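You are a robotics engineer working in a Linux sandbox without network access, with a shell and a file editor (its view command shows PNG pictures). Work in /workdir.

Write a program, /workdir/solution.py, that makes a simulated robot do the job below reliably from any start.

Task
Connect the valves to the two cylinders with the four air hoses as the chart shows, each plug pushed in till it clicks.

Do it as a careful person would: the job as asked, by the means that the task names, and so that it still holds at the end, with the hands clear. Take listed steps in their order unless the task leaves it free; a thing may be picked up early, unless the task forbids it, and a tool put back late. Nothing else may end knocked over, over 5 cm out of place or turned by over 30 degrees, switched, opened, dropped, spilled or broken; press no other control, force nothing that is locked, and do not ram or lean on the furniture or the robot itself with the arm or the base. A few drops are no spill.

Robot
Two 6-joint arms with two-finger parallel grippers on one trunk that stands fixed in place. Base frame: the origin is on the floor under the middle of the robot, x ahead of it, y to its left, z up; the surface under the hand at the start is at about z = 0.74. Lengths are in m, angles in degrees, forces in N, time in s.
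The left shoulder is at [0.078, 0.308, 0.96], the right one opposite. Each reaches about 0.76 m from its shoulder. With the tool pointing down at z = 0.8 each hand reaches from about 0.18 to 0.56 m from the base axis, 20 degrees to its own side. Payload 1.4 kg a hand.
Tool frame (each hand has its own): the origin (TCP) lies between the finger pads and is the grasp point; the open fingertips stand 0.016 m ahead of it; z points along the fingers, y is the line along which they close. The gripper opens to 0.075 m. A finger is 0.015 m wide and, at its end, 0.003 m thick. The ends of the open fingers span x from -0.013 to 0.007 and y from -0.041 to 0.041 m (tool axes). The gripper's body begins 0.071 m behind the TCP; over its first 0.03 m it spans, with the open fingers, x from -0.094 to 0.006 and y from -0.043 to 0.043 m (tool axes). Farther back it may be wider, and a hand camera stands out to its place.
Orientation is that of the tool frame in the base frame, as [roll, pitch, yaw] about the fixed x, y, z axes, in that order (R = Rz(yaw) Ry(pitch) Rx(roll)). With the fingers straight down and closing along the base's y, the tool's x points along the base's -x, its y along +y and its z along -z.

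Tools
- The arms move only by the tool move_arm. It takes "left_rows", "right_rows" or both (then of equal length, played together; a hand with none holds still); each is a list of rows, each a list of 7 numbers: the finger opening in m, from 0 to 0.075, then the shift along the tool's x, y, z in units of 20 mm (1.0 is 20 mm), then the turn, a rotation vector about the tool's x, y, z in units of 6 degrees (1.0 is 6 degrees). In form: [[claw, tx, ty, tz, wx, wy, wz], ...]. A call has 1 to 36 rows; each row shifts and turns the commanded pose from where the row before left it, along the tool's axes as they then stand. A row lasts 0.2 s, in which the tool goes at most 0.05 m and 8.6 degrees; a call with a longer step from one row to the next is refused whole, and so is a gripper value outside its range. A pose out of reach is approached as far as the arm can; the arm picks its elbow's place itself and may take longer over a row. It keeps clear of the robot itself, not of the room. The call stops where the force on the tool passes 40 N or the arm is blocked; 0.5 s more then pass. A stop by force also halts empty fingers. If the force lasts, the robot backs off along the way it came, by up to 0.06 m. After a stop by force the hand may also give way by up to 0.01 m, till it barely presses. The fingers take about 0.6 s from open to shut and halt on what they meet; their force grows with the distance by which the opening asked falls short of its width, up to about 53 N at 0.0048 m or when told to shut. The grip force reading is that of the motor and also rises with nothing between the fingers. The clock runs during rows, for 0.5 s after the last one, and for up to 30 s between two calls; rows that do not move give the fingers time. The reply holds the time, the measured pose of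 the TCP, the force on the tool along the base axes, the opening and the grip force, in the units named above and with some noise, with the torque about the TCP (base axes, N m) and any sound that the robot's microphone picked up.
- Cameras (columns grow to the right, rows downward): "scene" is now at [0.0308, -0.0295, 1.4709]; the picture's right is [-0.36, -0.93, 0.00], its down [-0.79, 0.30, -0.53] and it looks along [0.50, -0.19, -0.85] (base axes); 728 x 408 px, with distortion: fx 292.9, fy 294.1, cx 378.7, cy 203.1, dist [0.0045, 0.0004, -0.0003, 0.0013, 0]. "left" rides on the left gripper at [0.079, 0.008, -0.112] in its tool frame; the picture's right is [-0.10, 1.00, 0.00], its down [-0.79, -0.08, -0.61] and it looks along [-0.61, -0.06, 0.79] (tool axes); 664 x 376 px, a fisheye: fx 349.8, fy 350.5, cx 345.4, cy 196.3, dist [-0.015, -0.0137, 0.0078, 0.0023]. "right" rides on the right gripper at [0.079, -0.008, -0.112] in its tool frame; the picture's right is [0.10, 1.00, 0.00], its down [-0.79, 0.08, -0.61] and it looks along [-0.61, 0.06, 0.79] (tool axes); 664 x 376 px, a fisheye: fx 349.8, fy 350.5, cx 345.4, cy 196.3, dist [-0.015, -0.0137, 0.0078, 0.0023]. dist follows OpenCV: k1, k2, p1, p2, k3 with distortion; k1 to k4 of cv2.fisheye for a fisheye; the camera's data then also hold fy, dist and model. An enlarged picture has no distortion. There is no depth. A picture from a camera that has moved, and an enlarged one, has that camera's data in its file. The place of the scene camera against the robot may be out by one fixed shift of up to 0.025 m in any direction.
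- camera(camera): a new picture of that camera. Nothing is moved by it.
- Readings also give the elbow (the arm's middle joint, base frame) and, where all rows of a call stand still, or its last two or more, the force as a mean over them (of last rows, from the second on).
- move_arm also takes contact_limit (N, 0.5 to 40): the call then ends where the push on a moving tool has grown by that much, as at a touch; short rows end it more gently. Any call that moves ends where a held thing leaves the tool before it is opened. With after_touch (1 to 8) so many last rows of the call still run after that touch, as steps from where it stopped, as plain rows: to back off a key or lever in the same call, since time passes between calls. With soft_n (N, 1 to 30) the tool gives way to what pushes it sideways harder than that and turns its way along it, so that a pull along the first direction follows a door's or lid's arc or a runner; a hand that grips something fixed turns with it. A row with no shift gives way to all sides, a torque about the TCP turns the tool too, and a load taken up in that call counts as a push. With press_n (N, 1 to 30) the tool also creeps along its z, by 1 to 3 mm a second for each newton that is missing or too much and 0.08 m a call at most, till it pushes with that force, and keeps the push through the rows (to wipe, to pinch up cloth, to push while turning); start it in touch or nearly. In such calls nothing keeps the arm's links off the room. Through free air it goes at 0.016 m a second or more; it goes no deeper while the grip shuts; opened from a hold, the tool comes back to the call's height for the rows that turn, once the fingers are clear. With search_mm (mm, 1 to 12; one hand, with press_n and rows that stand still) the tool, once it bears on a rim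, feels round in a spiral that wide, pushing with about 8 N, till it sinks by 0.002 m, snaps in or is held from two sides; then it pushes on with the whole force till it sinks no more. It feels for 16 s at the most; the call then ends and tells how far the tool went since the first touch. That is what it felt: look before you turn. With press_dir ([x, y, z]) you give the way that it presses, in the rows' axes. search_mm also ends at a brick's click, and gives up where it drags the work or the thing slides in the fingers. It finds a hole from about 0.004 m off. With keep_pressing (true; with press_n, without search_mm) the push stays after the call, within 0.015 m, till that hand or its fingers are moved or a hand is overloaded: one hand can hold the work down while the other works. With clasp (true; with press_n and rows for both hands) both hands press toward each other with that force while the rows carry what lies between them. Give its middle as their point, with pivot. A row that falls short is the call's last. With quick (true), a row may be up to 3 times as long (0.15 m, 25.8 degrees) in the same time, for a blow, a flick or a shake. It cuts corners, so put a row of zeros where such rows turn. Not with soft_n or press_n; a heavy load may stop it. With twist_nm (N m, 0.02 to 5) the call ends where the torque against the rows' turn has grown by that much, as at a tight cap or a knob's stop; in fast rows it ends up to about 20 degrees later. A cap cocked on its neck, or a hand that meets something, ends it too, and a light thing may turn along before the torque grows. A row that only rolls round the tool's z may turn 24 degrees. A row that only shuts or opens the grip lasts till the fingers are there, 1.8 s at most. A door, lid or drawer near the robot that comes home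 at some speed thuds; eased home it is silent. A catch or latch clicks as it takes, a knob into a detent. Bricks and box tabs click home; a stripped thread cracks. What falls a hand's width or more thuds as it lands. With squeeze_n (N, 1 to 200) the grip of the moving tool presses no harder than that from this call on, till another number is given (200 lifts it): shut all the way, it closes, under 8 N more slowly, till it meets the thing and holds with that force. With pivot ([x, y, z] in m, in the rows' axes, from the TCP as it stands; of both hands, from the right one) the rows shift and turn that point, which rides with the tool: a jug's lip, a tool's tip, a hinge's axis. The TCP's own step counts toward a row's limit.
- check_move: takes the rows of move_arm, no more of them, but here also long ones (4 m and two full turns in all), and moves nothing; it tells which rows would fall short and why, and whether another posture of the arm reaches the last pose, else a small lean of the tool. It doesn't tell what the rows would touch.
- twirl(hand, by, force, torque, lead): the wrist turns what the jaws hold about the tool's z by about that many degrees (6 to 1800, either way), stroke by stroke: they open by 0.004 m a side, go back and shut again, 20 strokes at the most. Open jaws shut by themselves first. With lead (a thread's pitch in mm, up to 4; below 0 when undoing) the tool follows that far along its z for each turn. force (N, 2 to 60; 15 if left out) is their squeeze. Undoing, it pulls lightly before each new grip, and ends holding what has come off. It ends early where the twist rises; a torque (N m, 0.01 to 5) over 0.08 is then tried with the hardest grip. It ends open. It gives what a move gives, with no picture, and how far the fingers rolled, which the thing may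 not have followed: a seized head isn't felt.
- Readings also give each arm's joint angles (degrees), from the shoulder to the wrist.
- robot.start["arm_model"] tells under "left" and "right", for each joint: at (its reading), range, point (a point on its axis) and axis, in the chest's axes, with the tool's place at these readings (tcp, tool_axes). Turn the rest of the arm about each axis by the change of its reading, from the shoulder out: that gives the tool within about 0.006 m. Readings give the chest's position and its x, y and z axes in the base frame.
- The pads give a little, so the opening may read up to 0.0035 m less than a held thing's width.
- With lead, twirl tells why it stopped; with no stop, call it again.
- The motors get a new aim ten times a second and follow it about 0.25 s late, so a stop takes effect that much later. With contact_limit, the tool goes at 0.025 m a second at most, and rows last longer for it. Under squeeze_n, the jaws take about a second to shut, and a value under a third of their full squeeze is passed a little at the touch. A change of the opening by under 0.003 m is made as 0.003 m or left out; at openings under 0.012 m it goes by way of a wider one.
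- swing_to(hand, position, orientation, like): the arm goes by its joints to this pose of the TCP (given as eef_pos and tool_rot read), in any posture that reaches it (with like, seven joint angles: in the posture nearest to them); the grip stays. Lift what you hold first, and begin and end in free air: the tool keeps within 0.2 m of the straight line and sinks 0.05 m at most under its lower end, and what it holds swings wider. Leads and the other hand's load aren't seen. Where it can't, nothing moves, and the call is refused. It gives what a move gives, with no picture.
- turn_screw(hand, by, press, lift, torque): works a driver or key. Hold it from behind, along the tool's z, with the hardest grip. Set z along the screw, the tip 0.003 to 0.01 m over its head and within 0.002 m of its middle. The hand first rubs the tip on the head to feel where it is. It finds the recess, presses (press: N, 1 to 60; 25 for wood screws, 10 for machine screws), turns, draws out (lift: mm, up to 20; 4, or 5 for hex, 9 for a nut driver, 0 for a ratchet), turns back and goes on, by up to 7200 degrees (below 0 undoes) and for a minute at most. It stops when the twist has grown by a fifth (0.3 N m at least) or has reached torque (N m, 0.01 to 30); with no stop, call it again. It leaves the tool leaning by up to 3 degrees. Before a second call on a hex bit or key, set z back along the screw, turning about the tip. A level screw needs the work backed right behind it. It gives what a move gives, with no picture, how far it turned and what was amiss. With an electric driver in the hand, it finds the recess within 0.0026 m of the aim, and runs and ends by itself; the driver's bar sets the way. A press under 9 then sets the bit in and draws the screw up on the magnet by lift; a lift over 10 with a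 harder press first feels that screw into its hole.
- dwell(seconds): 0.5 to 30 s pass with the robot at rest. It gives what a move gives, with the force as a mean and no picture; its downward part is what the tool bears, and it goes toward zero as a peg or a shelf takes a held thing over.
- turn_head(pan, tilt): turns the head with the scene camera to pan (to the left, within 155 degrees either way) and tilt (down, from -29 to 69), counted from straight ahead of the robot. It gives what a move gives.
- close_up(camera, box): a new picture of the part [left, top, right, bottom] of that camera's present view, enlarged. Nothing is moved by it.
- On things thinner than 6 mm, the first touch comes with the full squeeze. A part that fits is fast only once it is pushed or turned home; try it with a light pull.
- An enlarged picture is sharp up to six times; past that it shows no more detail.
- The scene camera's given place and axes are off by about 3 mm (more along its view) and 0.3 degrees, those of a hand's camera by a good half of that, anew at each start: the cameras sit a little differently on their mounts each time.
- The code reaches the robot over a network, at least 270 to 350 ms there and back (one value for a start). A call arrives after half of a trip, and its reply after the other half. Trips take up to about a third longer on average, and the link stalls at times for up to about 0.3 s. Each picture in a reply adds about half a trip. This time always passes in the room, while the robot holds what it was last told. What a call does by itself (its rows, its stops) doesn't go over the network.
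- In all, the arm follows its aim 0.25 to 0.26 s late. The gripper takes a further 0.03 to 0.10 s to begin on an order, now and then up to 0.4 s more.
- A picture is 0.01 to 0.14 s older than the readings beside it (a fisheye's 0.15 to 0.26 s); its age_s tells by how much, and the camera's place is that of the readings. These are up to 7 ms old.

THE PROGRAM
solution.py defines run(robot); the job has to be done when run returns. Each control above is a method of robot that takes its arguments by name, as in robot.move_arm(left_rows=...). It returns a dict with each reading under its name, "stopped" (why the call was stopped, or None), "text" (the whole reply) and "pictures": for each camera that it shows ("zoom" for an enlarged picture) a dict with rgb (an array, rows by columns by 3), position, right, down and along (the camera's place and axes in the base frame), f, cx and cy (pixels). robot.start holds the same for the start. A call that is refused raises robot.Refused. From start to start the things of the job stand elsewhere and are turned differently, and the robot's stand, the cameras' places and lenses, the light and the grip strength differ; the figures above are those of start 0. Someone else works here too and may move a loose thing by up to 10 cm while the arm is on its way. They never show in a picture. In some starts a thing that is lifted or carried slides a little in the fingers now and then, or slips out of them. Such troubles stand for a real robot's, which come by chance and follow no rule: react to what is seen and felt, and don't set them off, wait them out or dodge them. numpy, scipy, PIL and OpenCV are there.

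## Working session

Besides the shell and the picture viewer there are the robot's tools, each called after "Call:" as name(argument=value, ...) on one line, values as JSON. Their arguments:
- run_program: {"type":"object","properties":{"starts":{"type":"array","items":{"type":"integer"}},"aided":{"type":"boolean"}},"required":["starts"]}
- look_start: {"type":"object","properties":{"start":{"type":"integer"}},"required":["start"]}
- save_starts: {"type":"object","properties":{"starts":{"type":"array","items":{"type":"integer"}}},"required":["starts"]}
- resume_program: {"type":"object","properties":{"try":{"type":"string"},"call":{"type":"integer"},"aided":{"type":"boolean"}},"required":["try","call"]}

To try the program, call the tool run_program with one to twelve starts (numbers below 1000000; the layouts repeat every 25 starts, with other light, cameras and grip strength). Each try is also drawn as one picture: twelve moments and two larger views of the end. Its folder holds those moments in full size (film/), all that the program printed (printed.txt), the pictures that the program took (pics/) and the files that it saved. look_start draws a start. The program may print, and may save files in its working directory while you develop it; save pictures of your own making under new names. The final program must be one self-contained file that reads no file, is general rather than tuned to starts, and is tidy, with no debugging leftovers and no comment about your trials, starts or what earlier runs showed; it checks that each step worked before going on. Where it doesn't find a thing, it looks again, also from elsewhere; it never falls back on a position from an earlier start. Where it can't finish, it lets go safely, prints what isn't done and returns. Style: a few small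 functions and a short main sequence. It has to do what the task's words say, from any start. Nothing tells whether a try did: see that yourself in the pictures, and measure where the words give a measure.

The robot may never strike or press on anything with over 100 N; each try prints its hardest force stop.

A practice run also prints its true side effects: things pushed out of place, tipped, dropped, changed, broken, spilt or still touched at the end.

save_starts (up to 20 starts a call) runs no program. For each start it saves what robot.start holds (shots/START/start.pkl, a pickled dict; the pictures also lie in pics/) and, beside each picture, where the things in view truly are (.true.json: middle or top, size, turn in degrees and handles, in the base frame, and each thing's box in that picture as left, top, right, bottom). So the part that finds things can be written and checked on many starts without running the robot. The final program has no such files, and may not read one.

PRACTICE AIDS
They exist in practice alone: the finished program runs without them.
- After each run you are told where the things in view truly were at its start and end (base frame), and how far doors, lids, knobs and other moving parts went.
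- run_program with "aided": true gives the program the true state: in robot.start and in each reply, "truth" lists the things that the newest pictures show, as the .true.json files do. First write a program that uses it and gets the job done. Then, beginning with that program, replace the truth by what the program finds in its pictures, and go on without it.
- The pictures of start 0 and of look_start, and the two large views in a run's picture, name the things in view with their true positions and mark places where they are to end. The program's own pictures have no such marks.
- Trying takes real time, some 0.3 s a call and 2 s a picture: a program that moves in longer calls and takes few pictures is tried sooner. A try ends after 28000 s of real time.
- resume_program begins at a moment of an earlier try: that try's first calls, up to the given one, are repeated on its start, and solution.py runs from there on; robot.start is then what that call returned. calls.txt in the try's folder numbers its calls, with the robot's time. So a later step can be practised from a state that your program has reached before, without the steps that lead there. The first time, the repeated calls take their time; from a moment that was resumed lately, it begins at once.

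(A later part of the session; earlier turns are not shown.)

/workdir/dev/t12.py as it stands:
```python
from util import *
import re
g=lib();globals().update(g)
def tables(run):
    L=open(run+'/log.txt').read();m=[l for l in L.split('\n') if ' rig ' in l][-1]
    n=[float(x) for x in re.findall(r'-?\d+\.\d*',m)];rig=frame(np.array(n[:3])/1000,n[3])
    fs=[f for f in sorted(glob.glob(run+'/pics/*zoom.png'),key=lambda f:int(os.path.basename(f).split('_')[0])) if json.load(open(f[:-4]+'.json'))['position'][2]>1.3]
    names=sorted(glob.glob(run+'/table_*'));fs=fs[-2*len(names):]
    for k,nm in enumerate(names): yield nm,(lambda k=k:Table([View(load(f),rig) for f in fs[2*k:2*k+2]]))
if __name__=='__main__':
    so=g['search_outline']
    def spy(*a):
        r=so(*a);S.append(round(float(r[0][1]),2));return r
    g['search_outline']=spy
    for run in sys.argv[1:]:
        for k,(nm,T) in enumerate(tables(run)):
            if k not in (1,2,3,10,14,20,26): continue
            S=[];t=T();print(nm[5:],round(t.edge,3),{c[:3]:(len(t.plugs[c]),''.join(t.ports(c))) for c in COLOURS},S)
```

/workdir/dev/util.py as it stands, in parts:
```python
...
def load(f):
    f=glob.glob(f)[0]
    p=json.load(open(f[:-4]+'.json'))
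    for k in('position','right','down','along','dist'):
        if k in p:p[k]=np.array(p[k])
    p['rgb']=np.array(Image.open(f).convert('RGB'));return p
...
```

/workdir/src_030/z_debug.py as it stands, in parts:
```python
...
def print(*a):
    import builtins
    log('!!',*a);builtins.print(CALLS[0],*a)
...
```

View /workdir/start0/pics/000_scene.png

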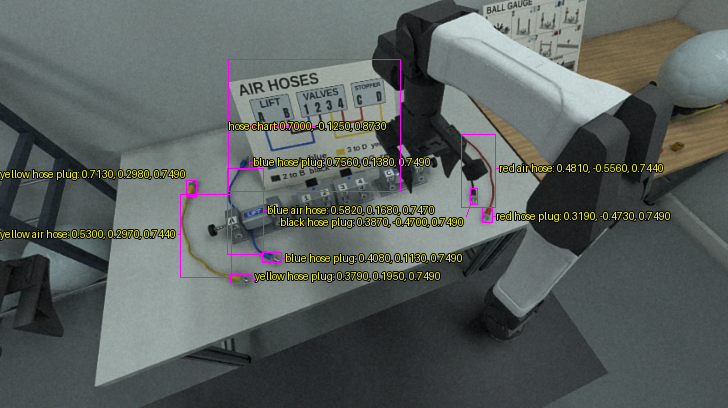

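```bash
cd /workdir && ls runs | head -80 | tr '\n' ' '; echo; ls runs/033_start100 | head -60 | tr '\n' ' '; echo; cat runs/033_start100/printed.txt; ls dev
```

```text
003_start21 004_start0 005_start0 006_start0 007_start0 008_start0 008_start1 008_start10 008_start11 008_start2 008_start3 008_start4 008_start5 008_start6 008_start7 008_start8 008_start9 009_start12 009_start13 009_start14 009_start15 009_start16 009_start17 009_start18 009_start19 009_start20 009_start22 009_start23 009_start24 010_start0 011_start0 012_start0 013_start0 014_start21 015_start21 016_start21 017_start21 018_start21 019_start21 020_start21 021_start21 022_start21 023_start21 024_start1 024_start16 024_start21 024_start5 025_start21 026_start21 027_start21 028_start21 029_start1 029_start11 029_start16 029_start2 029_start21 029_start3 029_start5 029_start7 030_start10 030_start11 030_start12 030_start17 030_start18 030_start19 030_start2 030_start22 031_start102 031_start110 031_start111 031_start112 031_start117 031_start118 031_start119 031_start122 031_start142 031_start143 032_start104 032_start106 032_start109 
calls.txt film film.png log.txt pics printed.txt rec_0008_find_port.pkl rec_0011_find_port.pkl rec_0020_find_loose_plug.pkl rec_0022_find_loose_plug.pkl rec_0034_find_loose_plug.pkl rec_0036_find_loose_plug.pkl rec_0043_find_port.pkl rec_0044_find_held_plug.pkl rec_0049_find_held_plug.pkl rec_0117_find_loose_plug.pkl rec_0119_find_loose_plug.pkl rec_0131_find_loose_plug.pkl rec_0133_find_loose_plug.pkl rec_0140_find_port.pkl rec_0141_find_held_plug.pkl rec_0147_find_held_plug.pkl rec_0162_find_loose_plug.pkl rec_0164_find_loose_plug.pkl rec_0170_find_port.pkl rec_0171_find_held_plug.pkl rec_0176_find_held_plug.pkl rec_0193_find_loose_plug.pkl rec_0195_find_loose_plug.pkl rec_0207_find_loose_plug.pkl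 rec_0209_find_loose_plug.pkl rec_0216_find_port.pkl rec_0217_find_held_plug.pkl rec_0223_find_held_plug.pkl rec_0239_find_loose_plug.pkl rec_0241_find_loose_plug.pkl rec_0247_find_port.pkl rec_0248_find_held_plug.pkl rec_0253_find_held_plug.pkl rec_0271_find_loose_plug.pkl rec_0273_find_loose_plug.pkl rec_0285_find_loose_plug.pkl rec_0287_find_loose_plug.pkl rec_0299_find_loose_plug.pkl rec_0301_find_loose_plug.pkl rec_0308_find_port.pkl rec_0309_find_held_plug.pkl rec_0314_find_held_plug.pkl rec_0330_find_loose_plug.pkl rec_0332_find_loose_plug.pkl rec_0339_find_port.pkl rec_0340_find_held_plug.pkl rec_0346_find_held_plug.pkl solution.py table_0018.jpg table_0032.jpg table_0063.jpg table_0073.jpg table_0083.jpg table_0093.jpg 
68 The blue hose: it is caught on something and isn't forced.
78 The blue hose: it is caught on something and isn't forced.
88 The blue hose: it is caught on something and isn't forced.
98 The blue hose: it is caught on something and isn't forced.
108 The blue hose: it is caught on something and isn't forced.
367 The blue hose: it is caught on something and isn't forced.
377 The blue hose: it is caught on something and isn't forced.
387 The blue hose: it is caught on something and isn't forced.
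397 The blue hose: it is caught on something and isn't forced.
407 The blue hose: it is caught on something and isn't forced.
418 Not done: no hose in port A.
all_left.png
all_right.png
base0.py
base1.py
build.sh
ed.py
kin.py
m.png
m0.png
m1.png
m2.png
m3.png
model.py
mont.py
rigfits.pkl
rigs.pkl
shim.py
steps.sh
t1.py
t10.py
t11.py
t12.py
t13.py
t14.py
t15.py
t16.py
t17.py
t18.py
t19.py
t2.py
t20.py
t21.py
t22.py
t23.py
t24.py
t25.py
t26.py
t27.py
t28.py
t3.py
t4.py
t5.py
t6.py
t7.py
t8.py
t9.py
util.py
x.py
x1.py
x2.py
x2h.py
x3.py
x_survey.py
```

```bash
cd /workdir && cat dev/t18.py dev/util.py dev/mont.py dev/steps.sh dev/ed.py; grep -v 'creep\|>>' runs/033_start100/log.txt | head -80
```

```text
from util import *
import time,re
g=lib();globals().update(g)
def show(p): return f"{(p[:3,3]*1000).round(1)} {angles(p).round(1)}"
kind=sys.argv[1];H=[]
for f in sorted(glob.glob(sys.argv[2]+f'/rec*{kind}.pkl')):
    view,a,r=rec(g,f);t=time.time()
    p,h=g[kind](view,*a);H.append((r[1],h))
    d=inv(r[0]@TIP)@p@TIP if 'held' in kind else inv(r[0])@p
    if abs(h-r[1])>12 or norm(d[1:3,3])>0.0012 or h<85: print(f[9:25],round(r[1]),round(h),show(d),round(time.time()-t,1),flush=True)
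print(len(H),np.mean(H,0),np.min(H,0))
import numpy as np, json, cv2, glob, sys, os, pickle
from PIL import Image
sys.path.insert(0,'/workdir/dev')
from mont import mont
np.set_printoptions(precision=4,suppress=True,linewidth=200)
def load(f):
    f=glob.glob(f)[0]
    p=json.load(open(f[:-4]+'.json'))
    for k in('position','right','down','along','dist'):
        if k in p:p[k]=np.array(p[k])
    p['rgb']=np.array(Image.open(f).convert('RGB'));return p
def ray(p,uv):
    uv=np.asarray(uv,float)
    x=(uv[...,0]-p['cx'])/p['f'];y=(uv[...,1]-p['cy'])/p.get('fy',p['f'])
    return x[...,None]*p['right']+y[...,None]*p['down']+p['along']
def onplane(p,uv,val,ax=2):
    d=ray(p,uv);return p['position']+d*((val-p['position'][ax])/d[...,ax])[...,None]
def lib(*names):
    g={}
    for f in sorted(glob.glob('/workdir/src/[a-y]*.py')): exec(compile(open(f).read(),f,'exec'),g)
    return g
def canvas(v,gain=200,gamma=0.7):
    return np.ascontiguousarray((v.rgb.clip(0,1.27)**gamma*gain).clip(0,255).astype(np.uint8))
def dots(im,px,col=(255,0,0),r=1):
    for u in np.asarray(px).reshape(-1,2):
        if np.isfinite(u).all() and abs(u).max()<5000: cv2.circle(im,tuple(int(round(x*16)) for x in u),int(r*16),col,-1,cv2.LINE_AA,4)
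def rec(g,f):
    d,a,r=pickle.load(open(f,'rb'));v=g['View'].__new__(g['View']);v.__dict__.update(d)
    v.rgb=cv2.imdecode(d['rgb'],1).astype(np.float32)/128;v.grey=v.rgb.min(2);return v,a,r
import sys
from PIL import Image, ImageDraw
def mont(files,out,cols=2,scale=1.0):
    ims=[Image.open(f).convert('RGB') if isinstance(f,str) else Image.fromarray(f) for f in files]
    ims=[i.resize((int(i.width*scale),int(i.height*scale)),Image.LANCZOS) if scale!=1 else i for i in ims]
    w=max(i.width for i in ims);h=max(i.height for i in ims)
    rows=(len(ims)+cols-1)//cols
    M=Image.new('RGB',(w*cols,h*rows))
    for k,i in enumerate(ims):
        if isinstance(files[k],str): ImageDraw.Draw(i).text((2,2),'/'.join(files[k].split('/')[-3::2]),fill=(255,255,0))
        M.paste(i,((k%cols)*w,(k//cols)*h))
    M.save(out)
if __name__=='__main__':
    mont(sys.argv[3:],'/workdir/dev/m.png',int(sys.argv[1]),float(sys.argv[2]))
for r in "$@"; do echo "== $r"; grep -E "pick|fetch|rake|!!|backed|draw out" $r/log.txt | sed -E 's/ +/ /g; s/ 8.7\]/]/; s/ 0\. 0\.\]/]/; s/\[ 1\. 0\. 12.\] \[ -0\. ([0-9]+)\. 180\.\]/rev\1/; s/\.[0-9]//g' | cut -c1-90; done
def sub(f,a,b):
    f='/workdir/src/'+dict(a='a_geometry',b='b_vision',c='c_arm',d='d_table',e='e_handling',f='f_job',z='z_debug')[f]+'.py'
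    s=open(f).read();assert s.count(a)==1,(f,a,s.count(a));open(f,'w').write(s.replace(a,b))
  5 rig [ 488.7 -101.5  743.6] [ 0. -0. -0.] 725
  8 left [-13.4  12.3  -7.2] [-0.1  0.9  0.3] 641
 11 right [-7.9 18.9 -1.9] [-1.8 -2.2  4.4] 611
 16 order ['blue', 'black', 'red', 'yellow']
 18 pick blue left [-63.1 209.2   8.7] [-135.    0.    0.] [ 1.  0. 12.] [ -0.  15. 180.] for 1
 20   loose [-62.2 210.2   5.7] [-135.7    0.7    0. ] 134
 22   loose [-61.7 209.8   6.8] [-135.7   -0.3    0. ] 134
 25   down [ 0.9 -0.3 -0.6] [0.1 0.3 0.2] 0.3 [ 1.5 -0.4 -0.5]
 26   gap 0.0147 [ 0.2 -0.2  0.7]
 26   lay [-165.     0.     8.7] [-130.    0.    0.] 0.144
 32 pick blue left [-167.9    0.7    8.7] [-115.    0.    0.] fwd for 1
 34   loose [-169.8   -0.6    9.9] [-115.3   -5.7    0. ] 170
 36   loose [-167.3    0.4   10.4] [-115.1   -5.1    0. ] 143
 39   down [ 0.4  0.7 -1. ] [ 0.1 -0.6  0. ] 0.7 [ 1.2 -0.4 -0.5]
 40   gap 0.0145 [-0.8  0.6  0.8]
 43   port 1 [ 1.4  1.6 -0.1] [0.2 0.8 0.3] 587
 44   held [-1.6 -1.8  1. ] [-0.6  0.9  0. ] 87 0.0145
 48   port 1 [1.8 1.6 0.1] [0.2 0.8 0.3] 506
 49   held [-2.2 -1.8  1.5] [-0.5  1.2  0. ] 113 0.0145
 49   port 1 [1.7 1.6 0.2] [0.1 0.8 0.3] 89
 54   touch [ 3.2 -0.   0.3] [-0.5  1.2  0.7] [-3.8  1.3  1.4]
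 55   13 N [10.3 -0.3  0.8] [-0.5  1.3  0.5] [ 0.  -0.8  1.7] False
 56   push 24 [13.9 -1.3  1.3] [-0.2  1.  -0.1] [ 0.8 -0.6  1.2] True
 57   pull [11.1 -3.3  0.6] [-0.5  0.6 -0.4] [ 3.7 -0.5  2.1]
 63 fetch blue left [-42.8 237.6   8.7] [36.8  0.   0. ] 0.04
 66   down [-1.9  2.  -6.1] [ 0.5  0.2 -0. ] 6.2 [-4.4  0.   5.9]
 67   gap 0.0046 [-0.7  0.3  0.3]
 67   lay [-135.   315.     8.7] [50.  0.  0.] 0.019
 68 !! The blue hose: it is caught on something and isn't forced.
 73 fetch blue left [-42.1 242.    8.7] [40.6  0.   0. ] 0.04
 76   down [-3.9 -0.3 -4.9] [ 0.2 -0.3  0. ] 6.2 [-2.2  0.8  5.8]
 77   gap 0.0048 [0.1 0.4 0.4]
 77   lay [-135.   315.     8.7] [50.  0.  0.] 0.019
 78 !! The blue hose: it is caught on something and isn't forced.
 83 fetch blue left [-40.6 243.5   8.7] [45.8  0.   0. ] 0.04
 86   down [-2.4  0.3 -6.2] [ 0.3  0.1 -0.1] 6.5 [-3.1  0.3  6.2]
 87   gap 0.0048 [-0.8  0.4  0.9]
 87   lay [-135.   315.     8.7] [50.  0.  0.] 0.019
 88 !! The blue hose: it is caught on something and isn't forced.
 93 fetch blue left [-39.  244.2   8.7] [48.7  0.   0. ] 0.04
 96   down [-4.   0.  -5.6] [0.2 0.1 0.2] 6.8 [-2.7  1.1  4.8]
 97   gap 0.0044 [-4.1  3.3  1.6]
 97   lay [-135.   315.     8.7] [50.  0.  0.] 0.019
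 98 !! The blue hose: it is caught on something and isn't forced.
103 fetch blue left [-40.3 250.7   8.7] [50.9  0.   0. ] 0.04
106   down [-1.5  1.1 -6.9] [0.6 0.4 0. ] 6.7 [-2.8  0.1  5.6]
107   gap 0.0046 [ 0.2 -1.2  0.4]
107   lay [-135.   315.     8.7] [50.  0.  0.] 0.019
108 !! The blue hose: it is caught on something and isn't forced.
115 pick black right [ -80.9 -385.6    8.7] [155.   0.   0.] [ 1.  0. 12.] [ -0.  15. 180.] for B
117   loose [ -90.3 -382.5   29. ] [150.6   1.    0. ] 65
119   loose [ -75.8 -391.     7.7] [148.7   2.5   0. ] 131
122   down [-0.4  0.9 -1.9] [-0.2  0.1 -0.1] 1.9 [-1.1  0.9  3.4]
123   gap 0.0145 [-0.2  0.8 -0.2]
123   lay [-165.     0.     8.7] [120.   0.   0.] 0.12
129 pick black right [-156.     0.7    8.7] [100.   0.   0.] fwd for B
131   loose [-165.    10.8   10.7] [98.4 -6.4  0. ] 135
133   loose [-163.9    8.1   11.6] [98.6 -6.2  0. ] 132
136   down [ 0.2  1.1 -2.2] [ 0.1 -0.1 -0.3] 1.8 [-0.7 -1.5  3.5]
137   gap 0.0145 [-0.1 -0.2  0.9]
140   port B [-0.5  0.6  1.7] [-2.2  0.4  5. ] 496
141   held [-5.5  0.9  1. ] [ 0.1  1.4 -0. ] 94 0.0145
146   port B [0.2 0.3 2.2] [-2.1  0.4  5. ] 428
147   held [-5.5  1.1  1.3] [-0.   1.3 -0. ] 96 0.0145
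147   port B [0.2 0.3 2.3] [-2.1  0.5  5. ] 69
151   touch [ 3.2 -0.4  0.2] [ 0.3  0.8 -0.7] [-2.2 -1.2  0.9]
152   13 N [10.5  0.2  0.6] [ 0.6  1.  -0.7] [1.8 2.3 0.7] False
153   push 24 [14.8  0.5  0.7] [ 0.1  0.6 -0. ] [0.4 0.9 0.9] True
154   pull [10.8  3.8  0.2] [0.6 0.8 0.4] [3.9 0.6 1.4]
160 pick black right [-80.9 -91.2   8.7] [-40.   0.   0.] fwd for 2
162   loose [-79.4 -88.9   6.4] [-40.1   0.4   0. ] 145
164   loose [-80.1 -90.8   6.3] [-40.2   0.1   0. ] 127
167   down [ 1.  -1.9 -1.9] [-0.8  0.4 -0.4] 1.3 [-2.2  0.   2.7]
168   gap 0.0145 [-0.9 -0.7  1.1]
170   port 2 [-1.5  3.1  2.1] [-1.7 -0.4  5. ] 473
171   held [ 3.1  1.5 -1.1] [ 0.   0.6 -0. ] 95 0.0145
175   port 2 [-0.3 -0.2  2. ] [-1.9 -0.3  5. ] 419
176   held [ 2.4  1.2 -0.5] [0.2 0.8 0. ] 103 0.0145
176   port 2 [-0.3 -0.1  2. ] [-1.9 -0.3  5. ] 80
180   touch [ 3.3 -0.2  0.3] [ 0.3  1.  -0.4] [-3.8 -0.7  2.5]
```

```bash
cd /workdir && for r in 010 011 012 013; do echo == $r; ls runs/${r}_start0/pics | grep png | tr '\n' ' '; echo; head -c 1500 runs/${r}_start0/printed.txt; done
```

```text
== 010
039_left.png 049_left.png 065_scene.png 066_left.png 067_zoom.png 
60.4 left cmd [0.43  0.16  0.758] err mm [ 0.3 -3.1  3.9] rot [ 0.  -0.7 -0. ] F [-0.7, 0.5, 0.0] gap 0.0042 None [21.6, 41.4, 0.0, 99.4, 28.7, 88.8, -8.3]
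62.8 left cmd [0.42  0.125 0.77 ] err mm [-2.2  0.5 -1. ] rot [ 0.2 -0.  -0.1] F [0.6, 0.4, -1.1] gap 0.0042 None [25.2, 41.1, 0.0, 97.8, 32.1, 94.4, 24.7]
[0.4104, 0.1254, 0.7713] [1.0, 1.2, -1.1] 0.0042 None
[0.4002, 0.1242, 0.7714] [0.7, 0.2, -0.2] 0.0042 None
[0.3969, 0.1214, 0.7726] [1.2, -0.1, -0.8] 0.0042 None
[0.3939, 0.1192, 0.7738] [0.1, -0.6, 0.0] 0.0042 None
[0.3916, 0.1166, 0.7757] [3.7, 0.2, -0.1] 0.0042 None
[0.3902, 0.1136, 0.7763] [5.1, -0.6, -1.3] 0.0042 None
[0.3811, 0.1141, 0.7761] [3.5, 0.1, 0.0] 0.0042 None
[0.3801, 0.1122, 0.776] [7.2, -0.5, 0.3] 0.0042 None
[0.3786, 0.1099, 0.7751] [6.6, -0.6, -0.8] 0.0042 None
[0.3772, 0.1076, 0.7747] [8.5, 0.8, -0.6] 0.0042 None
[0.3761, 0.1061, 0.774] [10.3, -2.4, -0.4] 0.0042 None
[(array([0.211, 0.161, 0.693]), 118.0, 33, [0.665, 0.72])]
== 011
064_scene.png 065_left.png 066_zoom.png 
True
63.8 left cmd [0.405 0.125 0.765] err mm [-0.6  0.7  2.6] rot [ 0.1 -0.1 -0.1] F [3.7, -0.4, -0.1] gap 0.0042 None [25.9, 39.0, 0.0, 102.0, 29.8, 94.4, 25.4]
68.1 right cmd [ 0.35 -0.1   0.9 ] err mm [-1.1  2.2 -3. ] rot [0. 0. 0.] F [0.0, -0.7, -0.4] gap 0.075 None [35.7, 11.8, 0.0, 110.5, 38.4, 95.3, 14.8]
2 [0.3952, 0.1239, 0.7673] [-179.6, 10.2, -180.0] [2.37, -0.33, -0.01] 0.0042 None
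5 [0.3915, 0.1222, 0.7668] [-179.3, 9.3, 179.8] [4.64, -0.83, -0.37] 0.0042 None
8 [0.3822, 0.1236, 0.7662] [-179.7, 7.4, 179.3] [5.75, -0.79, 0.39] 0.0042 None
11 [0.3798, 0.1216, 0.7663] [-179.5, 7.3, 179.1] [8.24, -1.13, 0.2] 0.0042 None
14 [0.3778, 0.1219, 0.7659] [-179.6, 6.6, 179.1] [10.79, -1.32, 0.48] 0.0042 None
17 [0.3949, 0.1184, 0.7664] [-178.9, 10.4, 179.7] [11.68, -1.19, 0.66] 0.0042 stopped in row 5 (left hand): the arm was blocked; the commanded pose is now the measured one
[(array([0.21 , 0.141, 0.697]), 137.0, 35, [0.669, 0.725])]
== 012
062_scene.png 063_zoom.png 
64.4 left cmd [0.42  0.2   0.765] err mm [ 0.3 -2.4  1.6] rot [-0.4  0.   0. ] F [0.7, -0.9, -0.5] gap 0.0042 None [15.8, 37.3, 0.0, 105.6, 27.1, 88.9, -4.1]
66.1 left cmd [0.41  0.15  0.765] err mm [-0.7  0.7  2.6] rot [-0.5 -0.2 -0.1] F [-0.3, -0.2, 0.0] gap 0.0042 None [22.2, 37.9, 0.0, 104.2, 28.3, 93.4, 21.8]
10 70.9 [0.3808, 0.1391, 0.7743] [-177.1, 17.4, -178.8] [5.4, -1.3, -0.8] [4.6, -1.02, -1.04] 0.0039 None
["left joints allow a turn about the tool's z of: [150.0, -90.0]"]
20 75.6 [0.3721, 0.125, 0.7931] [-172.6, 30.5, -173.3] [17.8, 0.5, -4.4] [13.03, -0.72, -3.56] 0.0042 None
["left hand out of reach, approached as far as the arm can: row 19 (row 19: the arm would meet the robot's body; short by 0.0 m and 0.0 degrees)", "left joints allow a turn about the tool's z of: [160.0, -80.0]"]
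25 76.6 [0.3716, 0.1252, 0.793] [-172.7, 30.7, -173.1] [17.9, 0.6, -4.8] None 0.0042 None
["left hand out of reach, approached as far as the arm can: row 1 (row 1: the arm would meet the robot's body; short by 0.0 m and 0.0 degrees)", "left joints allow a turn about the tool's z of: [160.0, -80.0]"]
30 77.7 [0.3716, 0.1252, 0.793] [-172.7, 30.7, -173.1] [16.1, -1.1, -5.5] None 0.0042 None
["left hand out of reach, approached as far as the arm can: row 1 (row 1: the arm would meet the robot's body; short by 0.0 m and 0.0 degrees)", "left joints allow a turn about the tool's z of: [160.0, -80.0]"]
30 78.7 [0.3716, 0.1252, 0.793] [-172.7, 30.7, -173.1] [17.0, -0.7, -4.3] None 0.0042 No== 013
058_scene.png 065_left.png 066_zoom.png 
65.7 left cmd [0.43  0.23  0.765] err mm [ 3.  -7.3  3.9] rot [-1.3 -0.9 -0.4] F [-0.2, -2.0, 0.3] gap 0.0042 None [11.9, 37.3, 0.0, 104.8, 27.3, 85.8, -18.0]
67.7 left cmd [0.4   0.17  0.755] err mm [ 4.7 -0.2  4.1] rot [-0.5 -1.  -0. ] F [-1.9, 0.4, 0.4] gap 0.0042 None [19.2, 40.1, 0.0, 102.9, 31.3, 91.5, 19.0]
69.0 left cmd [0.35  0.15  0.765] err mm [33.  -9.7  5.7] rot [-2.2 -7.   0.2] F [6.4, -1.2, -1.2] gap 0.0042 None [23.9, 35.8, 0.0, 107.4, 29.6, 90.8, 24.0]
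[{'name': 'blue air hose', 'centre': [0.372, 0.145, 0.75], 'corners': [[0.539, 0.117, 0.757], [0.539, 0.117, 0.757], [0.222, 0.187, 0.715], [0.222, 0.187, 0.715]], 'top_z': 0.757}, {'name': 'blue hose plug', 'centre': [0.208, 0.185, 0.696], 'size': [0.02, 0.017, 0.05], 'yaw': 117.0, 'tilt': 38, 'foot_top_z': [0.669, 0.724]}]
70.7 left cmd [0.395 0.15  0.765] err mm [-2.1 -0.1  2.3] rot [-0.2  0.1 -0.2] F [2.0, -1.3, -0.2] gap 0.0042 None [23.3, 35.7, 0.0, 108.3, 26.8, 93.7, 22.8]
72.4 left cmd [0.395 0.15  0.765] err mm [-2.  -0.1  2. ] rot [-0.1  0.  -0.2] F [-0.3, 0.3, -1.3] gap 0.0403 None [23.3, 35.7, 0.0, 108.3, 26.7, 93.8, 22.8]
78.1 left cmd [0.57 0.23 0.85] err mm [ 0.  -2.7  5.3] rot [-0.4 -0.6  0.1] F [-3.2, 0.0, -0.5] gap 0.075 None [7.9, 66.1, 0.0, 29.8, 82.6, 74.7, -86.9]
79.8 left cmd [0.575 0.21  0.79 ] err mm [0.8 0.7 8. ] rot [ 0.2 -0.9 -0.1] F [-0.4, 0.9, -0.3] gap 0.075 None [3.4, 62.2, 0.0, 53.0, 58.2, 55.7, -79.9]
[{'name': 'blue air hose', 'centre': [0.379, 0.153, 0.75], 'corners': [[0.542
```

View /workdir/runs/033_start100/film.png

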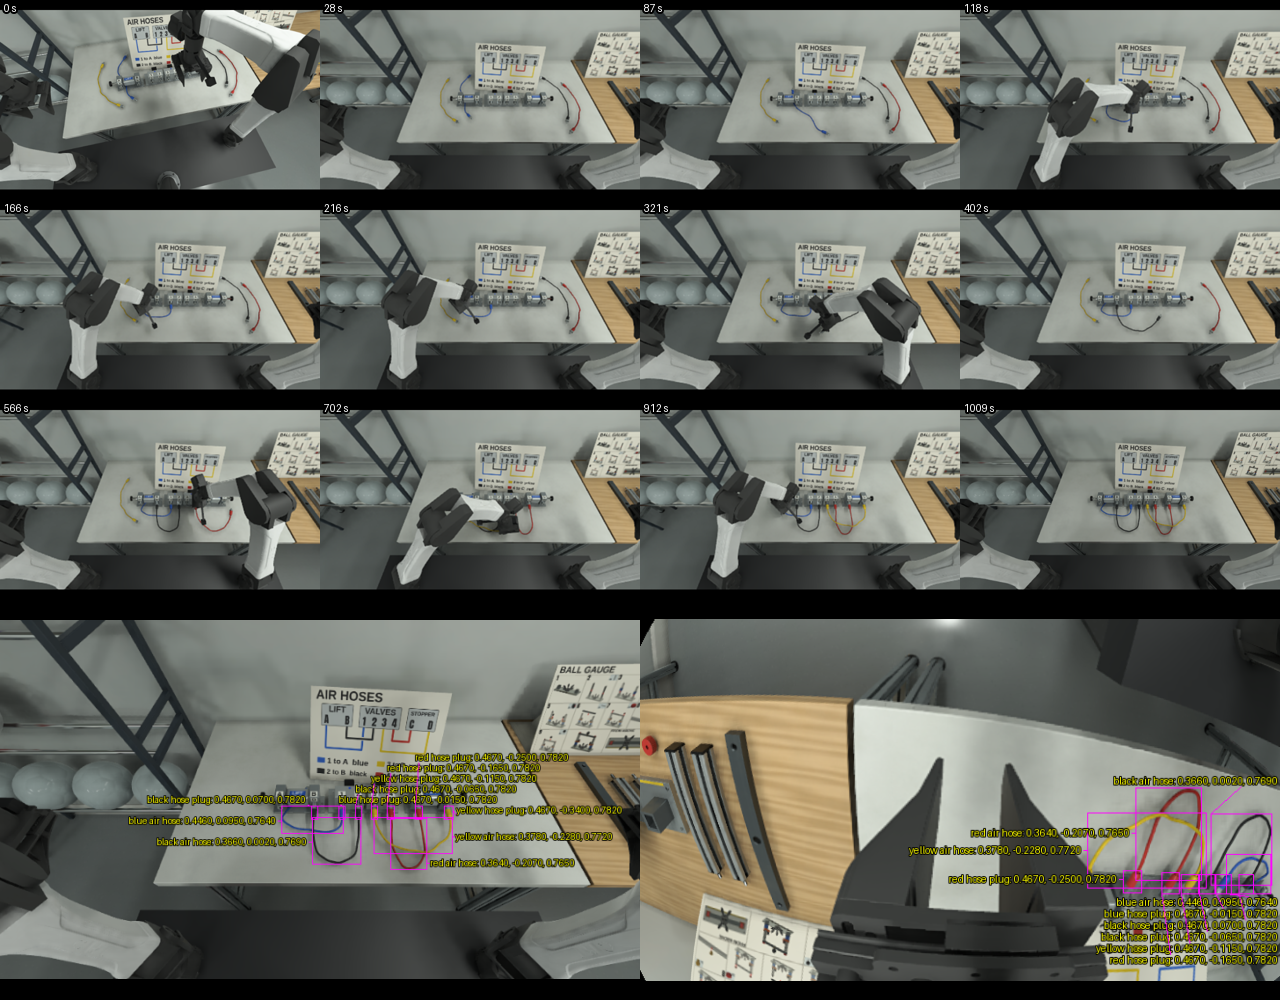

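```bash
cd /workdir && python3 dev/mont.py 2 1 runs/010_start0/pics/067_zoom.png runs/011_start0/pics/066_zoom.png runs/012_start0/pics/063_zoom.png runs/013_start0/pics/066_zoom.png runs/013_start0/pics/065_left.png runs/010_start0/pics/039_left.png
```

```text
(no output)
```

View /workdir/dev/m.png

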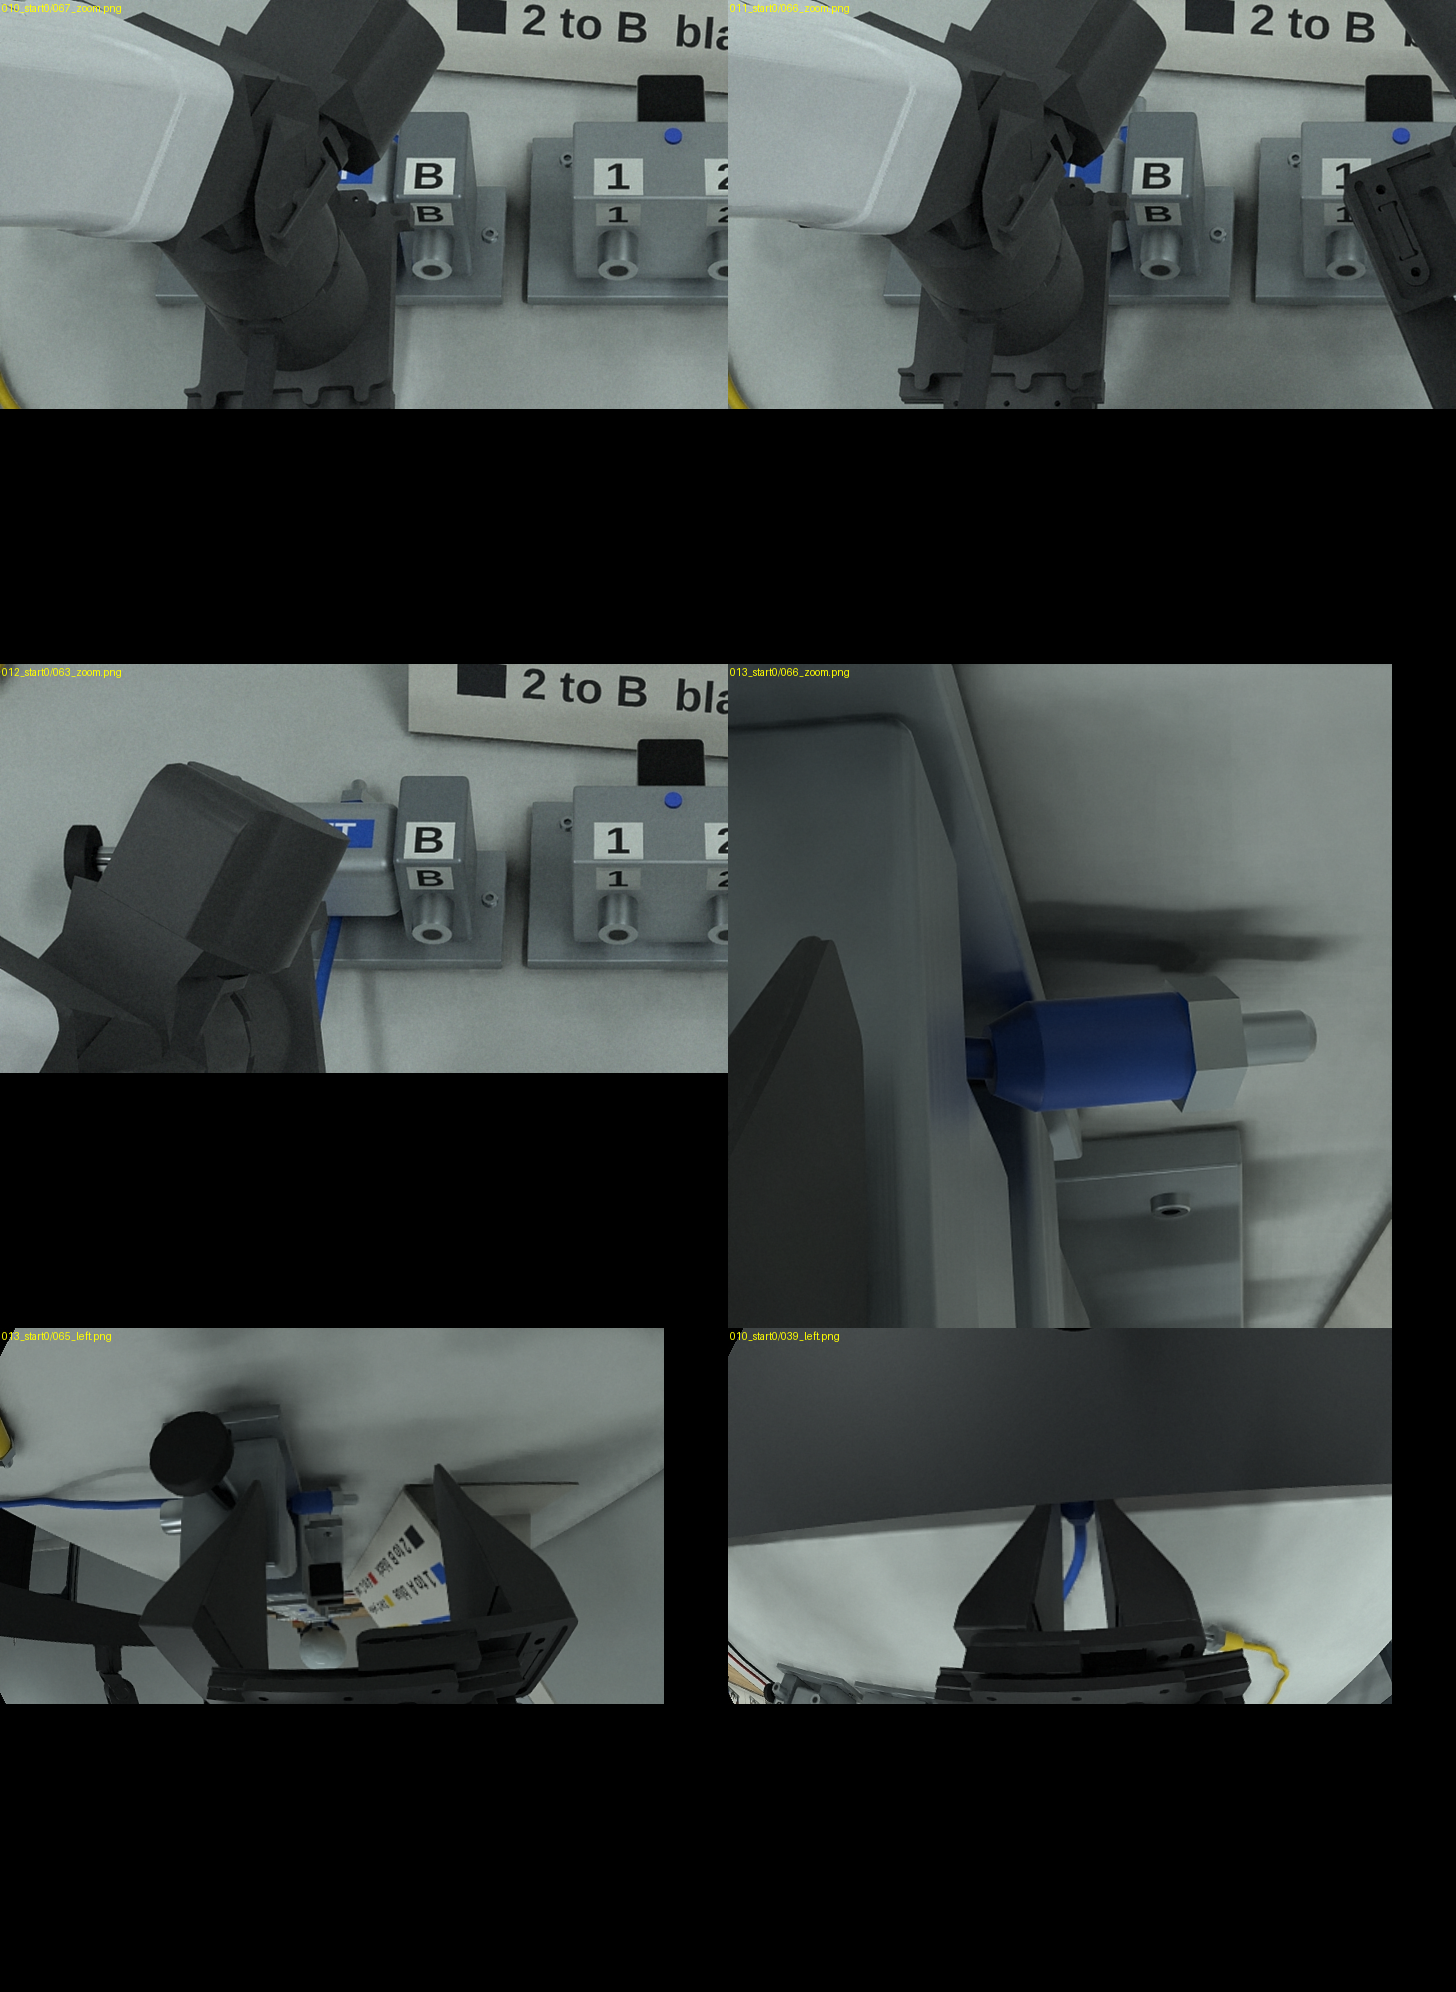

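```bash
cd /workdir && cat dev/t25.py; cat dev/shim.py | head -40; ls shots | tr '\n' ' '; for r in 033_start100 031_start119 033_start123 033_start108 033_start114; do echo; echo $r; head -4 runs/$r/log.txt; done; python3 - <<'E'
import json,glob
for s in (0,19,23,8,14):
    f=glob.glob(f'/workdir/runs/00[89]_start{s}/truth.json')
    if f:
        t=json.load(open(f[0]))
        t=t if isinstance(t,list) else t
        print(s,str(t)[:1500])
E
```

```text
# what would advance() do on a saved table
from t12 import *
g['log']=print;g['show']=lambda p: f"{(p[:3,3]*1000).round(1)} {angles(p).round(1)}"
class R: pass
r=R();r.start=pickle.load(open('shots/1/start.pkl','rb'))
def plan(run,k,colour,plugged,by_hose=False):
    L=open(run+'/log.txt').read();m=[l for l in L.split('\n') if ' rig ' in l][-1]
    n=[float(x) for x in re.findall(r'-?\d+\.\d*',m)];rig=frame(np.array([0.477,n[1]/1000,0.74]),n[3])
    job=Job(r);job.plugged=set(plugged)
    for a in job.arms:a.origin=rig
    nm,T=list(tables(run))[k];t=T();print(nm)
    def ph(arm,hand): arm.reading=rig@hand
    g['pick_hose']=ph;g['pick_plug']=lambda arm,c,p,gr,room:ph(arm,p@gr)
    g['carry']=g['set_down']=g['plug_in']=lambda *a:None
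    job.chart=dict(blue=['A','1'],black=['B','2'],yellow=['3','D'],red=['4','C']);job.advance(t,job.in_the_way(t,colour) or job.next_end(t,colour),by_hose)
if __name__=='__main__':
    for s in (109,113,120): plan(f'runs/032_start{s}',5,'black','A1')
    plan(f'runs/032_start113',5,'black','A1',True)
    plan('runs/030_start2',0,'blue','')
    plan('runs/032_start168',0,'yellow','')
    plan('runs/030_start12',13,'yellow','AB124C')
def resumed(robot,rig=None,origins=None):
    for c in ('left','right','scene'): robot.start['pictures'].update(robot.camera(camera=c)['pictures'])
    job=Job(Counted(robot))
    if rig is None: job.survey()
    else:
        job.head=robot.start['pictures']['scene'];job.rig=rig
        for a,o in zip(job.arms,origins): a.origin=o
    return job
0 1 10 11 12 13 14 15 16 17 18 19 2 20 21 22 23 24 3 4 5 6 7 8 9 
033_start100
  5 rig [ 488.7 -101.5  743.6] [ 0. -0. -0.] 725
  8 left [-13.4  12.3  -7.2] [-0.1  0.9  0.3] 641
 11 right [-7.9 18.9 -1.9] [-1.8 -2.2  4.4] 611
 16 order ['blue', 'black', 'red', 'yellow']

031_start119

033_start123
  5 rig [485.   55.9 742.5] [-0.1 -0.   0. ] 757
  8 left [-4.2 -3.6 -0.9] [-1.3 -2.2 -1. ] 569
 11 right [-8.6 13.4  5. ] [-1.3 -3.3  2.4] 553
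 16 order ['blue', 'black', 'red', 'yellow']

033_start108
  5 rig [477.1  -9.6 749.3] [ 0.3 -0.  -0. ] 773
  8 left [ 3.8 12.2 -1.4] [ 0.5 -3.5 -1.2] 592
 11 right [  2.8  17.3 -15.6] [-1.7 -0.3  0.2] 590
 16 order ['blue', 'black', 'red', 'yellow']

033_start114
  5 rig [480.7 -49.7 745.6] [-0.3 -0.   0. ] 786
  8 left [-10.3   4.6 -11. ] [ 0.1  1.2 -2.2] 656
 11 right [-1.9  7.3 -9.1] [-0.4 -0.8 -1.8] 587
 16 order ['blue', 'black', 'red', 'yellow']
0 [{'name': 'blue air hose', 'centre': [0.582, 0.168, 0.747], 'corners': [[0.425, 0.13, 0.748], [0.737, 0.153, 0.748], [0.737, 0.153, 0.748], [0.425, 0.13, 0.748]], 'top_z': 0.753}, {'name': 'blue hose plug', 'centre': [0.408, 0.113, 0.749], 'size': [0.02, 0.017, 0.05], 'yaw': 134.0, 'tilt': 91, 'foot_top_z': [0.74, 0.758]}, {'name': 'blue hose plug', 'centre': [0.756, 0.138, 0.749], 'size': [0.02, 0.017, 0.05], 'yaw': -126.0, 'tilt': 91, 'foot_top_z': [0.74, 0.758]}, {'name': 'black air hose', 'centre': [0.569, -0.488, 0.744], 'corners': [[0.408, -0.482, 0.749], [0.714, -0.421, 0.749], [0.714, -0.421, 0.749], [0.408, -0.482, 0.749]], 'top_z': 0.749}, {'name': 'black hose plug', 'centre': [0.387, -0.47, 0.749], 'size': [0.02, 0.017, 0.05], 'yaw': 61.0, 'tilt': 90, 'foot_top_z': [0.74, 0.758]}, {'name': 'black hose plug', 'centre': [0.73, -0.402, 0.749], 'size': [0.02, 0.017, 0.05], 'yaw': -39.0, 'tilt': 90, 'foot_top_z': [0.74, 0.758]}, {'name': 'yellow air hose', 'centre': [0.53, 0.297, 0.744], 'corners': [[0.392, 0.216, 0.749], [0.69, 0.307, 0.749], [0.69, 0.307, 0.749], [0.392, 0.216, 0.749]], 'top_z': 0.749}, {'name': 'yellow hose plug', 'centre': [0.379, 0.195, 0.749], 'size': [0.02, 0.017, 0.05], 'yaw': 147.0, 'tilt': 90, 'foot_top_z': [0.74, 0.758]}, {'name': 'yellow hose plug', 'centre': [0.713, 0.298, 0.749], 'size':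 [0.02, 0.017, 0.05], 'yaw': -113.0, 'tilt': 90, 'foot_top_z': [0.74, 0.758]}, {'name': 'red air hose', 'centre': [0.481, -0.556, 0.744], 'corners': [[0.64
19 [{'name': 'blue air hose', 'centre': [0.546, 0.212, 0.748], 'corners': [[0.409, 0.132, 0.748], [0.7, 0.246, 0.748], [0.7, 0.246, 0.748], [0.409, 0.132, 0.748]], 'top_z': 0.756}, {'name': 'blue hose plug', 'centre': [0.398, 0.111, 0.749], 'size': [0.02, 0.017, 0.05], 'yaw': 152.0, 'tilt': 91, 'foot_top_z': [0.739, 0.758]}, {'name': 'blue hose plug', 'centre': [0.723, 0.238, 0.749], 'size': [0.02, 0.017, 0.05], 'yaw': -109.0, 'tilt': 91, 'foot_top_z': [0.74, 0.758]}, {'name': 'black air hose', 'centre': [0.607, -0.404, 0.744], 'corners': [[0.764, -0.373, 0.749], [0.764, -0.373, 0.749], [0.453, -0.359, 0.749], [0.453, -0.359, 0.749]], 'top_z': 0.749}, {'name': 'black hose plug', 'centre': [0.435, -0.343, 0.749], 'size': [0.02, 0.017, 0.05], 'yaw': 48.0, 'tilt': 90, 'foot_top_z': [0.74, 0.758]}, {'name': 'black hose plug', 'centre': [0.783, -0.358, 0.749], 'size': [0.02, 0.017, 0.05], 'yaw': -51.0, 'tilt': 90, 'foot_top_z': [0.74, 0.758]}, {'name': 'yellow air hose', 'centre': [0.522, 0.423, 0.744], 'corners': [[0.664, 0.348, 0.749], [0.664, 0.348, 0.749], [0.361, 0.425, 0.749], [0.361, 0.425, 0.749]], 'top_z': 0.749}, {'name': 'yellow hose plug', 'centre': [0.339, 0.414, 0.749], 'size': [0.02, 0.017, 0.05], 'yaw': 116.0, 'tilt': 90, 'foot_top_z': [0.74, 0.758]}, {'name': 'yellow hose plug', 'centre': [0.678, 0.328, 0.749], 'size': [0.02, 0.017, 0.05], 'yaw': -144.0, 'tilt': 90, 'foot_top_z': [0.74, 0.758]}, {'name': 'red air hose', 'centre': [0.552, -0.404, 0.746], 'corners': [[
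23 [{'name': 'blue air hose', 'centre': [0.534, 0.301, 0.747], 'corners': [[0.395, 0.229, 0.748], [0.696, 0.315, 0.749], [0.696, 0.315, 0.749], [0.395, 0.229, 0.748]], 'top_z': 0.753}, {'name': 'blue hose plug', 'centre': [0.382, 0.209, 0.749], 'size': [0.02, 0.017, 0.05], 'yaw': 147.0, 'tilt': 91, 'foot_top_z': [0.739, 0.758]}, {'name': 'blue hose plug', 'centre': [0.717, 0.305, 0.749], 'size': [0.02, 0.017, 0.05], 'yaw': -114.0, 'tilt': 90, 'foot_top_z': [0.74, 0.758]}, {'name': 'black air hose', 'centre': [0.5, -0.267, 0.744], 'corners': [[0.66, -0.267, 0.749], [0.66, -0.267, 0.749], [0.356, -0.195, 0.749], [0.356, -0.195, 0.749]], 'top_z': 0.749}, {'name': 'black hose plug', 'centre': [0.342, -0.175, 0.749], 'size': [0.02, 0.017, 0.05], 'yaw': 36.0, 'tilt': 90, 'foot_top_z': [0.74, 0.758]}, {'name': 'black hose plug', 'centre': [0.682, -0.257, 0.749], 'size': [0.02, 0.017, 0.05], 'yaw': -63.0, 'tilt': 90, 'foot_top_z': [0.74, 0.758]}, {'name': 'yellow air hose', 'centre': [0.588, 0.403, 0.744], 'corners': [[0.437, 0.349, 0.749], [0.747, 0.383, 0.749], [0.747, 0.383, 0.749], [0.437, 0.349, 0.749]], 'top_z': 0.749}, {'name': 'yellow hose plug', 'centre': [0.42, 0.332, 0.749], 'size': [0.02, 0.017, 0.05], 'yaw': 136.0, 'tilt': 90, 'foot_top_z': [0.74, 0.758]}, {'name': 'yellow hose plug', 'centre': [0.767, 0.369, 0.749], 'size': [0.02, 0.017, 0.05], 'yaw': -124.0, 'tilt': 90, 'foot_top_z': [0.74, 0.758]}, {'name': 'red air hose', 'centre': [0.55, -0.417, 0.744], 'corners': [[0.
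8 [{'name': 'blue air hose', 'centre': [0.572, 0.334, 0.744], 'corners': [[0.426, 0.268, 0.749], [0.732, 0.326, 0.749], [0.732, 0.326, 0.749], [0.426, 0.268, 0.749]], 'top_z': 0.749}, {'name': 'blue hose plug', 'centre': [0.41, 0.249, 0.749], 'size': [0.02, 0.017, 0.05], 'yaw': 141.0, 'tilt': 90, 'foot_top_z': [0.74, 0.758]}, {'name': 'blue hose plug', 'centre': [0.753, 0.315, 0.749], 'size': [0.02, 0.017, 0.05], 'yaw': -119.0, 'tilt': 90, 'foot_top_z': [0.74, 0.758]}, {'name': 'black air hose', 'centre': [0.531, -0.223, 0.747], 'corners': [[0.691, -0.239, 0.748], [0.691, -0.239, 0.748], [0.389, -0.158, 0.748], [0.389, -0.158, 0.748]], 'top_z': 0.753}, {'name': 'black hose plug', 'centre': [0.376, -0.138, 0.749], 'size': [0.02, 0.017, 0.05], 'yaw': 34.0, 'tilt': 91, 'foot_top_z': [0.739, 0.758]}, {'name': 'black hose plug', 'centre': [0.713, -0.229, 0.749], 'size': [0.02, 0.017, 0.05], 'yaw': -65.0, 'tilt': 90, 'foot_top_z': [0.74, 0.758]}, {'name': 'yellow air hose', 'centre': [0.471, 0.459, 0.744], 'corners': [[0.324, 0.395, 0.749], [0.631, 0.45, 0.749], [0.631, 0.45, 0.749], [0.324, 0.395, 0.749]], 'top_z': 0.749}, {'name': 'yellow hose plug', 'centre': [0.308, 0.376, 0.749], 'size': [0.02, 0.017, 0.05], 'yaw': 140.0, 'tilt': 90, 'foot_top_z': [0.74, 0.758]}, {'name': 'yellow hose plug', 'centre': [0.652, 0.438, 0.749], 'size': [0.02, 0.017, 0.05], 'yaw': -120.0, 'tilt': 90, 'foot_top_z': [0.74, 0.758]}, {'name': 'red air hose', 'centre': [0.58, -0.431, 0.744], 'corners': [[
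14 [{'name': 'blue air hose', 'centre': [0.581, 0.284, 0.744], 'corners': [[0.434, 0.221, 0.749], [0.742, 0.274, 0.749], [0.742, 0.274, 0.749], [0.434, 0.221, 0.749]], 'top_z': 0.749}, {'name': 'blue hose plug', 'centre': [0.418, 0.203, 0.749], 'size': [0.02, 0.017, 0.05], 'yaw': 140.0, 'tilt': 90, 'foot_top_z': [0.74, 0.758]}, {'name': 'blue hose plug', 'centre': [0.762, 0.262, 0.749], 'size': [0.02, 0.017, 0.05], 'yaw': -120.0, 'tilt': 90, 'foot_top_z': [0.74, 0.758]}, {'name': 'black air hose', 'centre': [0.587, -0.268, 0.747], 'corners': [[0.741, -0.299, 0.748], [0.741, -0.299, 0.748], [0.434, -0.239, 0.749], [0.434, -0.239, 0.749]], 'top_z': 0.753}, {'name': 'black hose plug', 'centre': [0.419, -0.22, 0.749], 'size': [0.02, 0.017, 0.05], 'yaw': 39.0, 'tilt': 90, 'foot_top_z': [0.74, 0.758]}, {'name': 'black hose plug', 'centre': [0.762, -0.287, 0.749], 'size': [0.02, 0.017, 0.05], 'yaw': -61.0, 'tilt': 91, 'foot_top_z': [0.739, 0.758]}, {'name': 'yellow air hose', 'centre': [0.547, 0.397, 0.744], 'corners': [[0.7, 0.348, 0.749], [0.7, 0.348, 0.749], [0.389, 0.371, 0.749], [0.389, 0.371, 0.749]], 'top_z': 0.749}, {'name': 'yellow hose plug', 'centre': [0.369, 0.357, 0.749], 'size': [0.02, 0.017, 0.05], 'yaw': 126.0, 'tilt': 90, 'foot_top_z': [0.74, 0.758]}, {'name': 'yellow hose plug', 'centre': [0.717, 0.331, 0.749], 'size': [0.02, 0.017, 0.05], 'yaw': -134.0, 'tilt': 90, 'foot_top_z': [0.74, 0.758]}, {'name': 'red air hose', 'centre': [0.515, -0.46, 0.744], 'corners': [[0.head: cannot open 'runs/031_start119/log.txt' for reading: No such file or directory
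```

```bash
cd /workdir && python3 dev/mont.py 2 0.55 $(for r in 033_start100 031_start119 033_start123 033_start108 033_start114; do ls runs/$r/table_*.jpg | head -1; done); ls runs/033_start100/pics | head -20 | tr '\n' ' '
```

```text
000_left.json 000_left.png 000_right.json 000_right.png 000_scene.json 000_scene.png 005_scene.json 005_scene.png 006_zoom.json 006_zoom.png 007_zoom.json 007_zoom.png 010_zoom.json 010_zoom.png 014_zoom.json 014_zoom.png 017_zoom.json 017_zoom.png 018_zoom.json 018_zoom.png ls: cannot access 'runs/031_start119/table_*.jpg': No such file or directory
```

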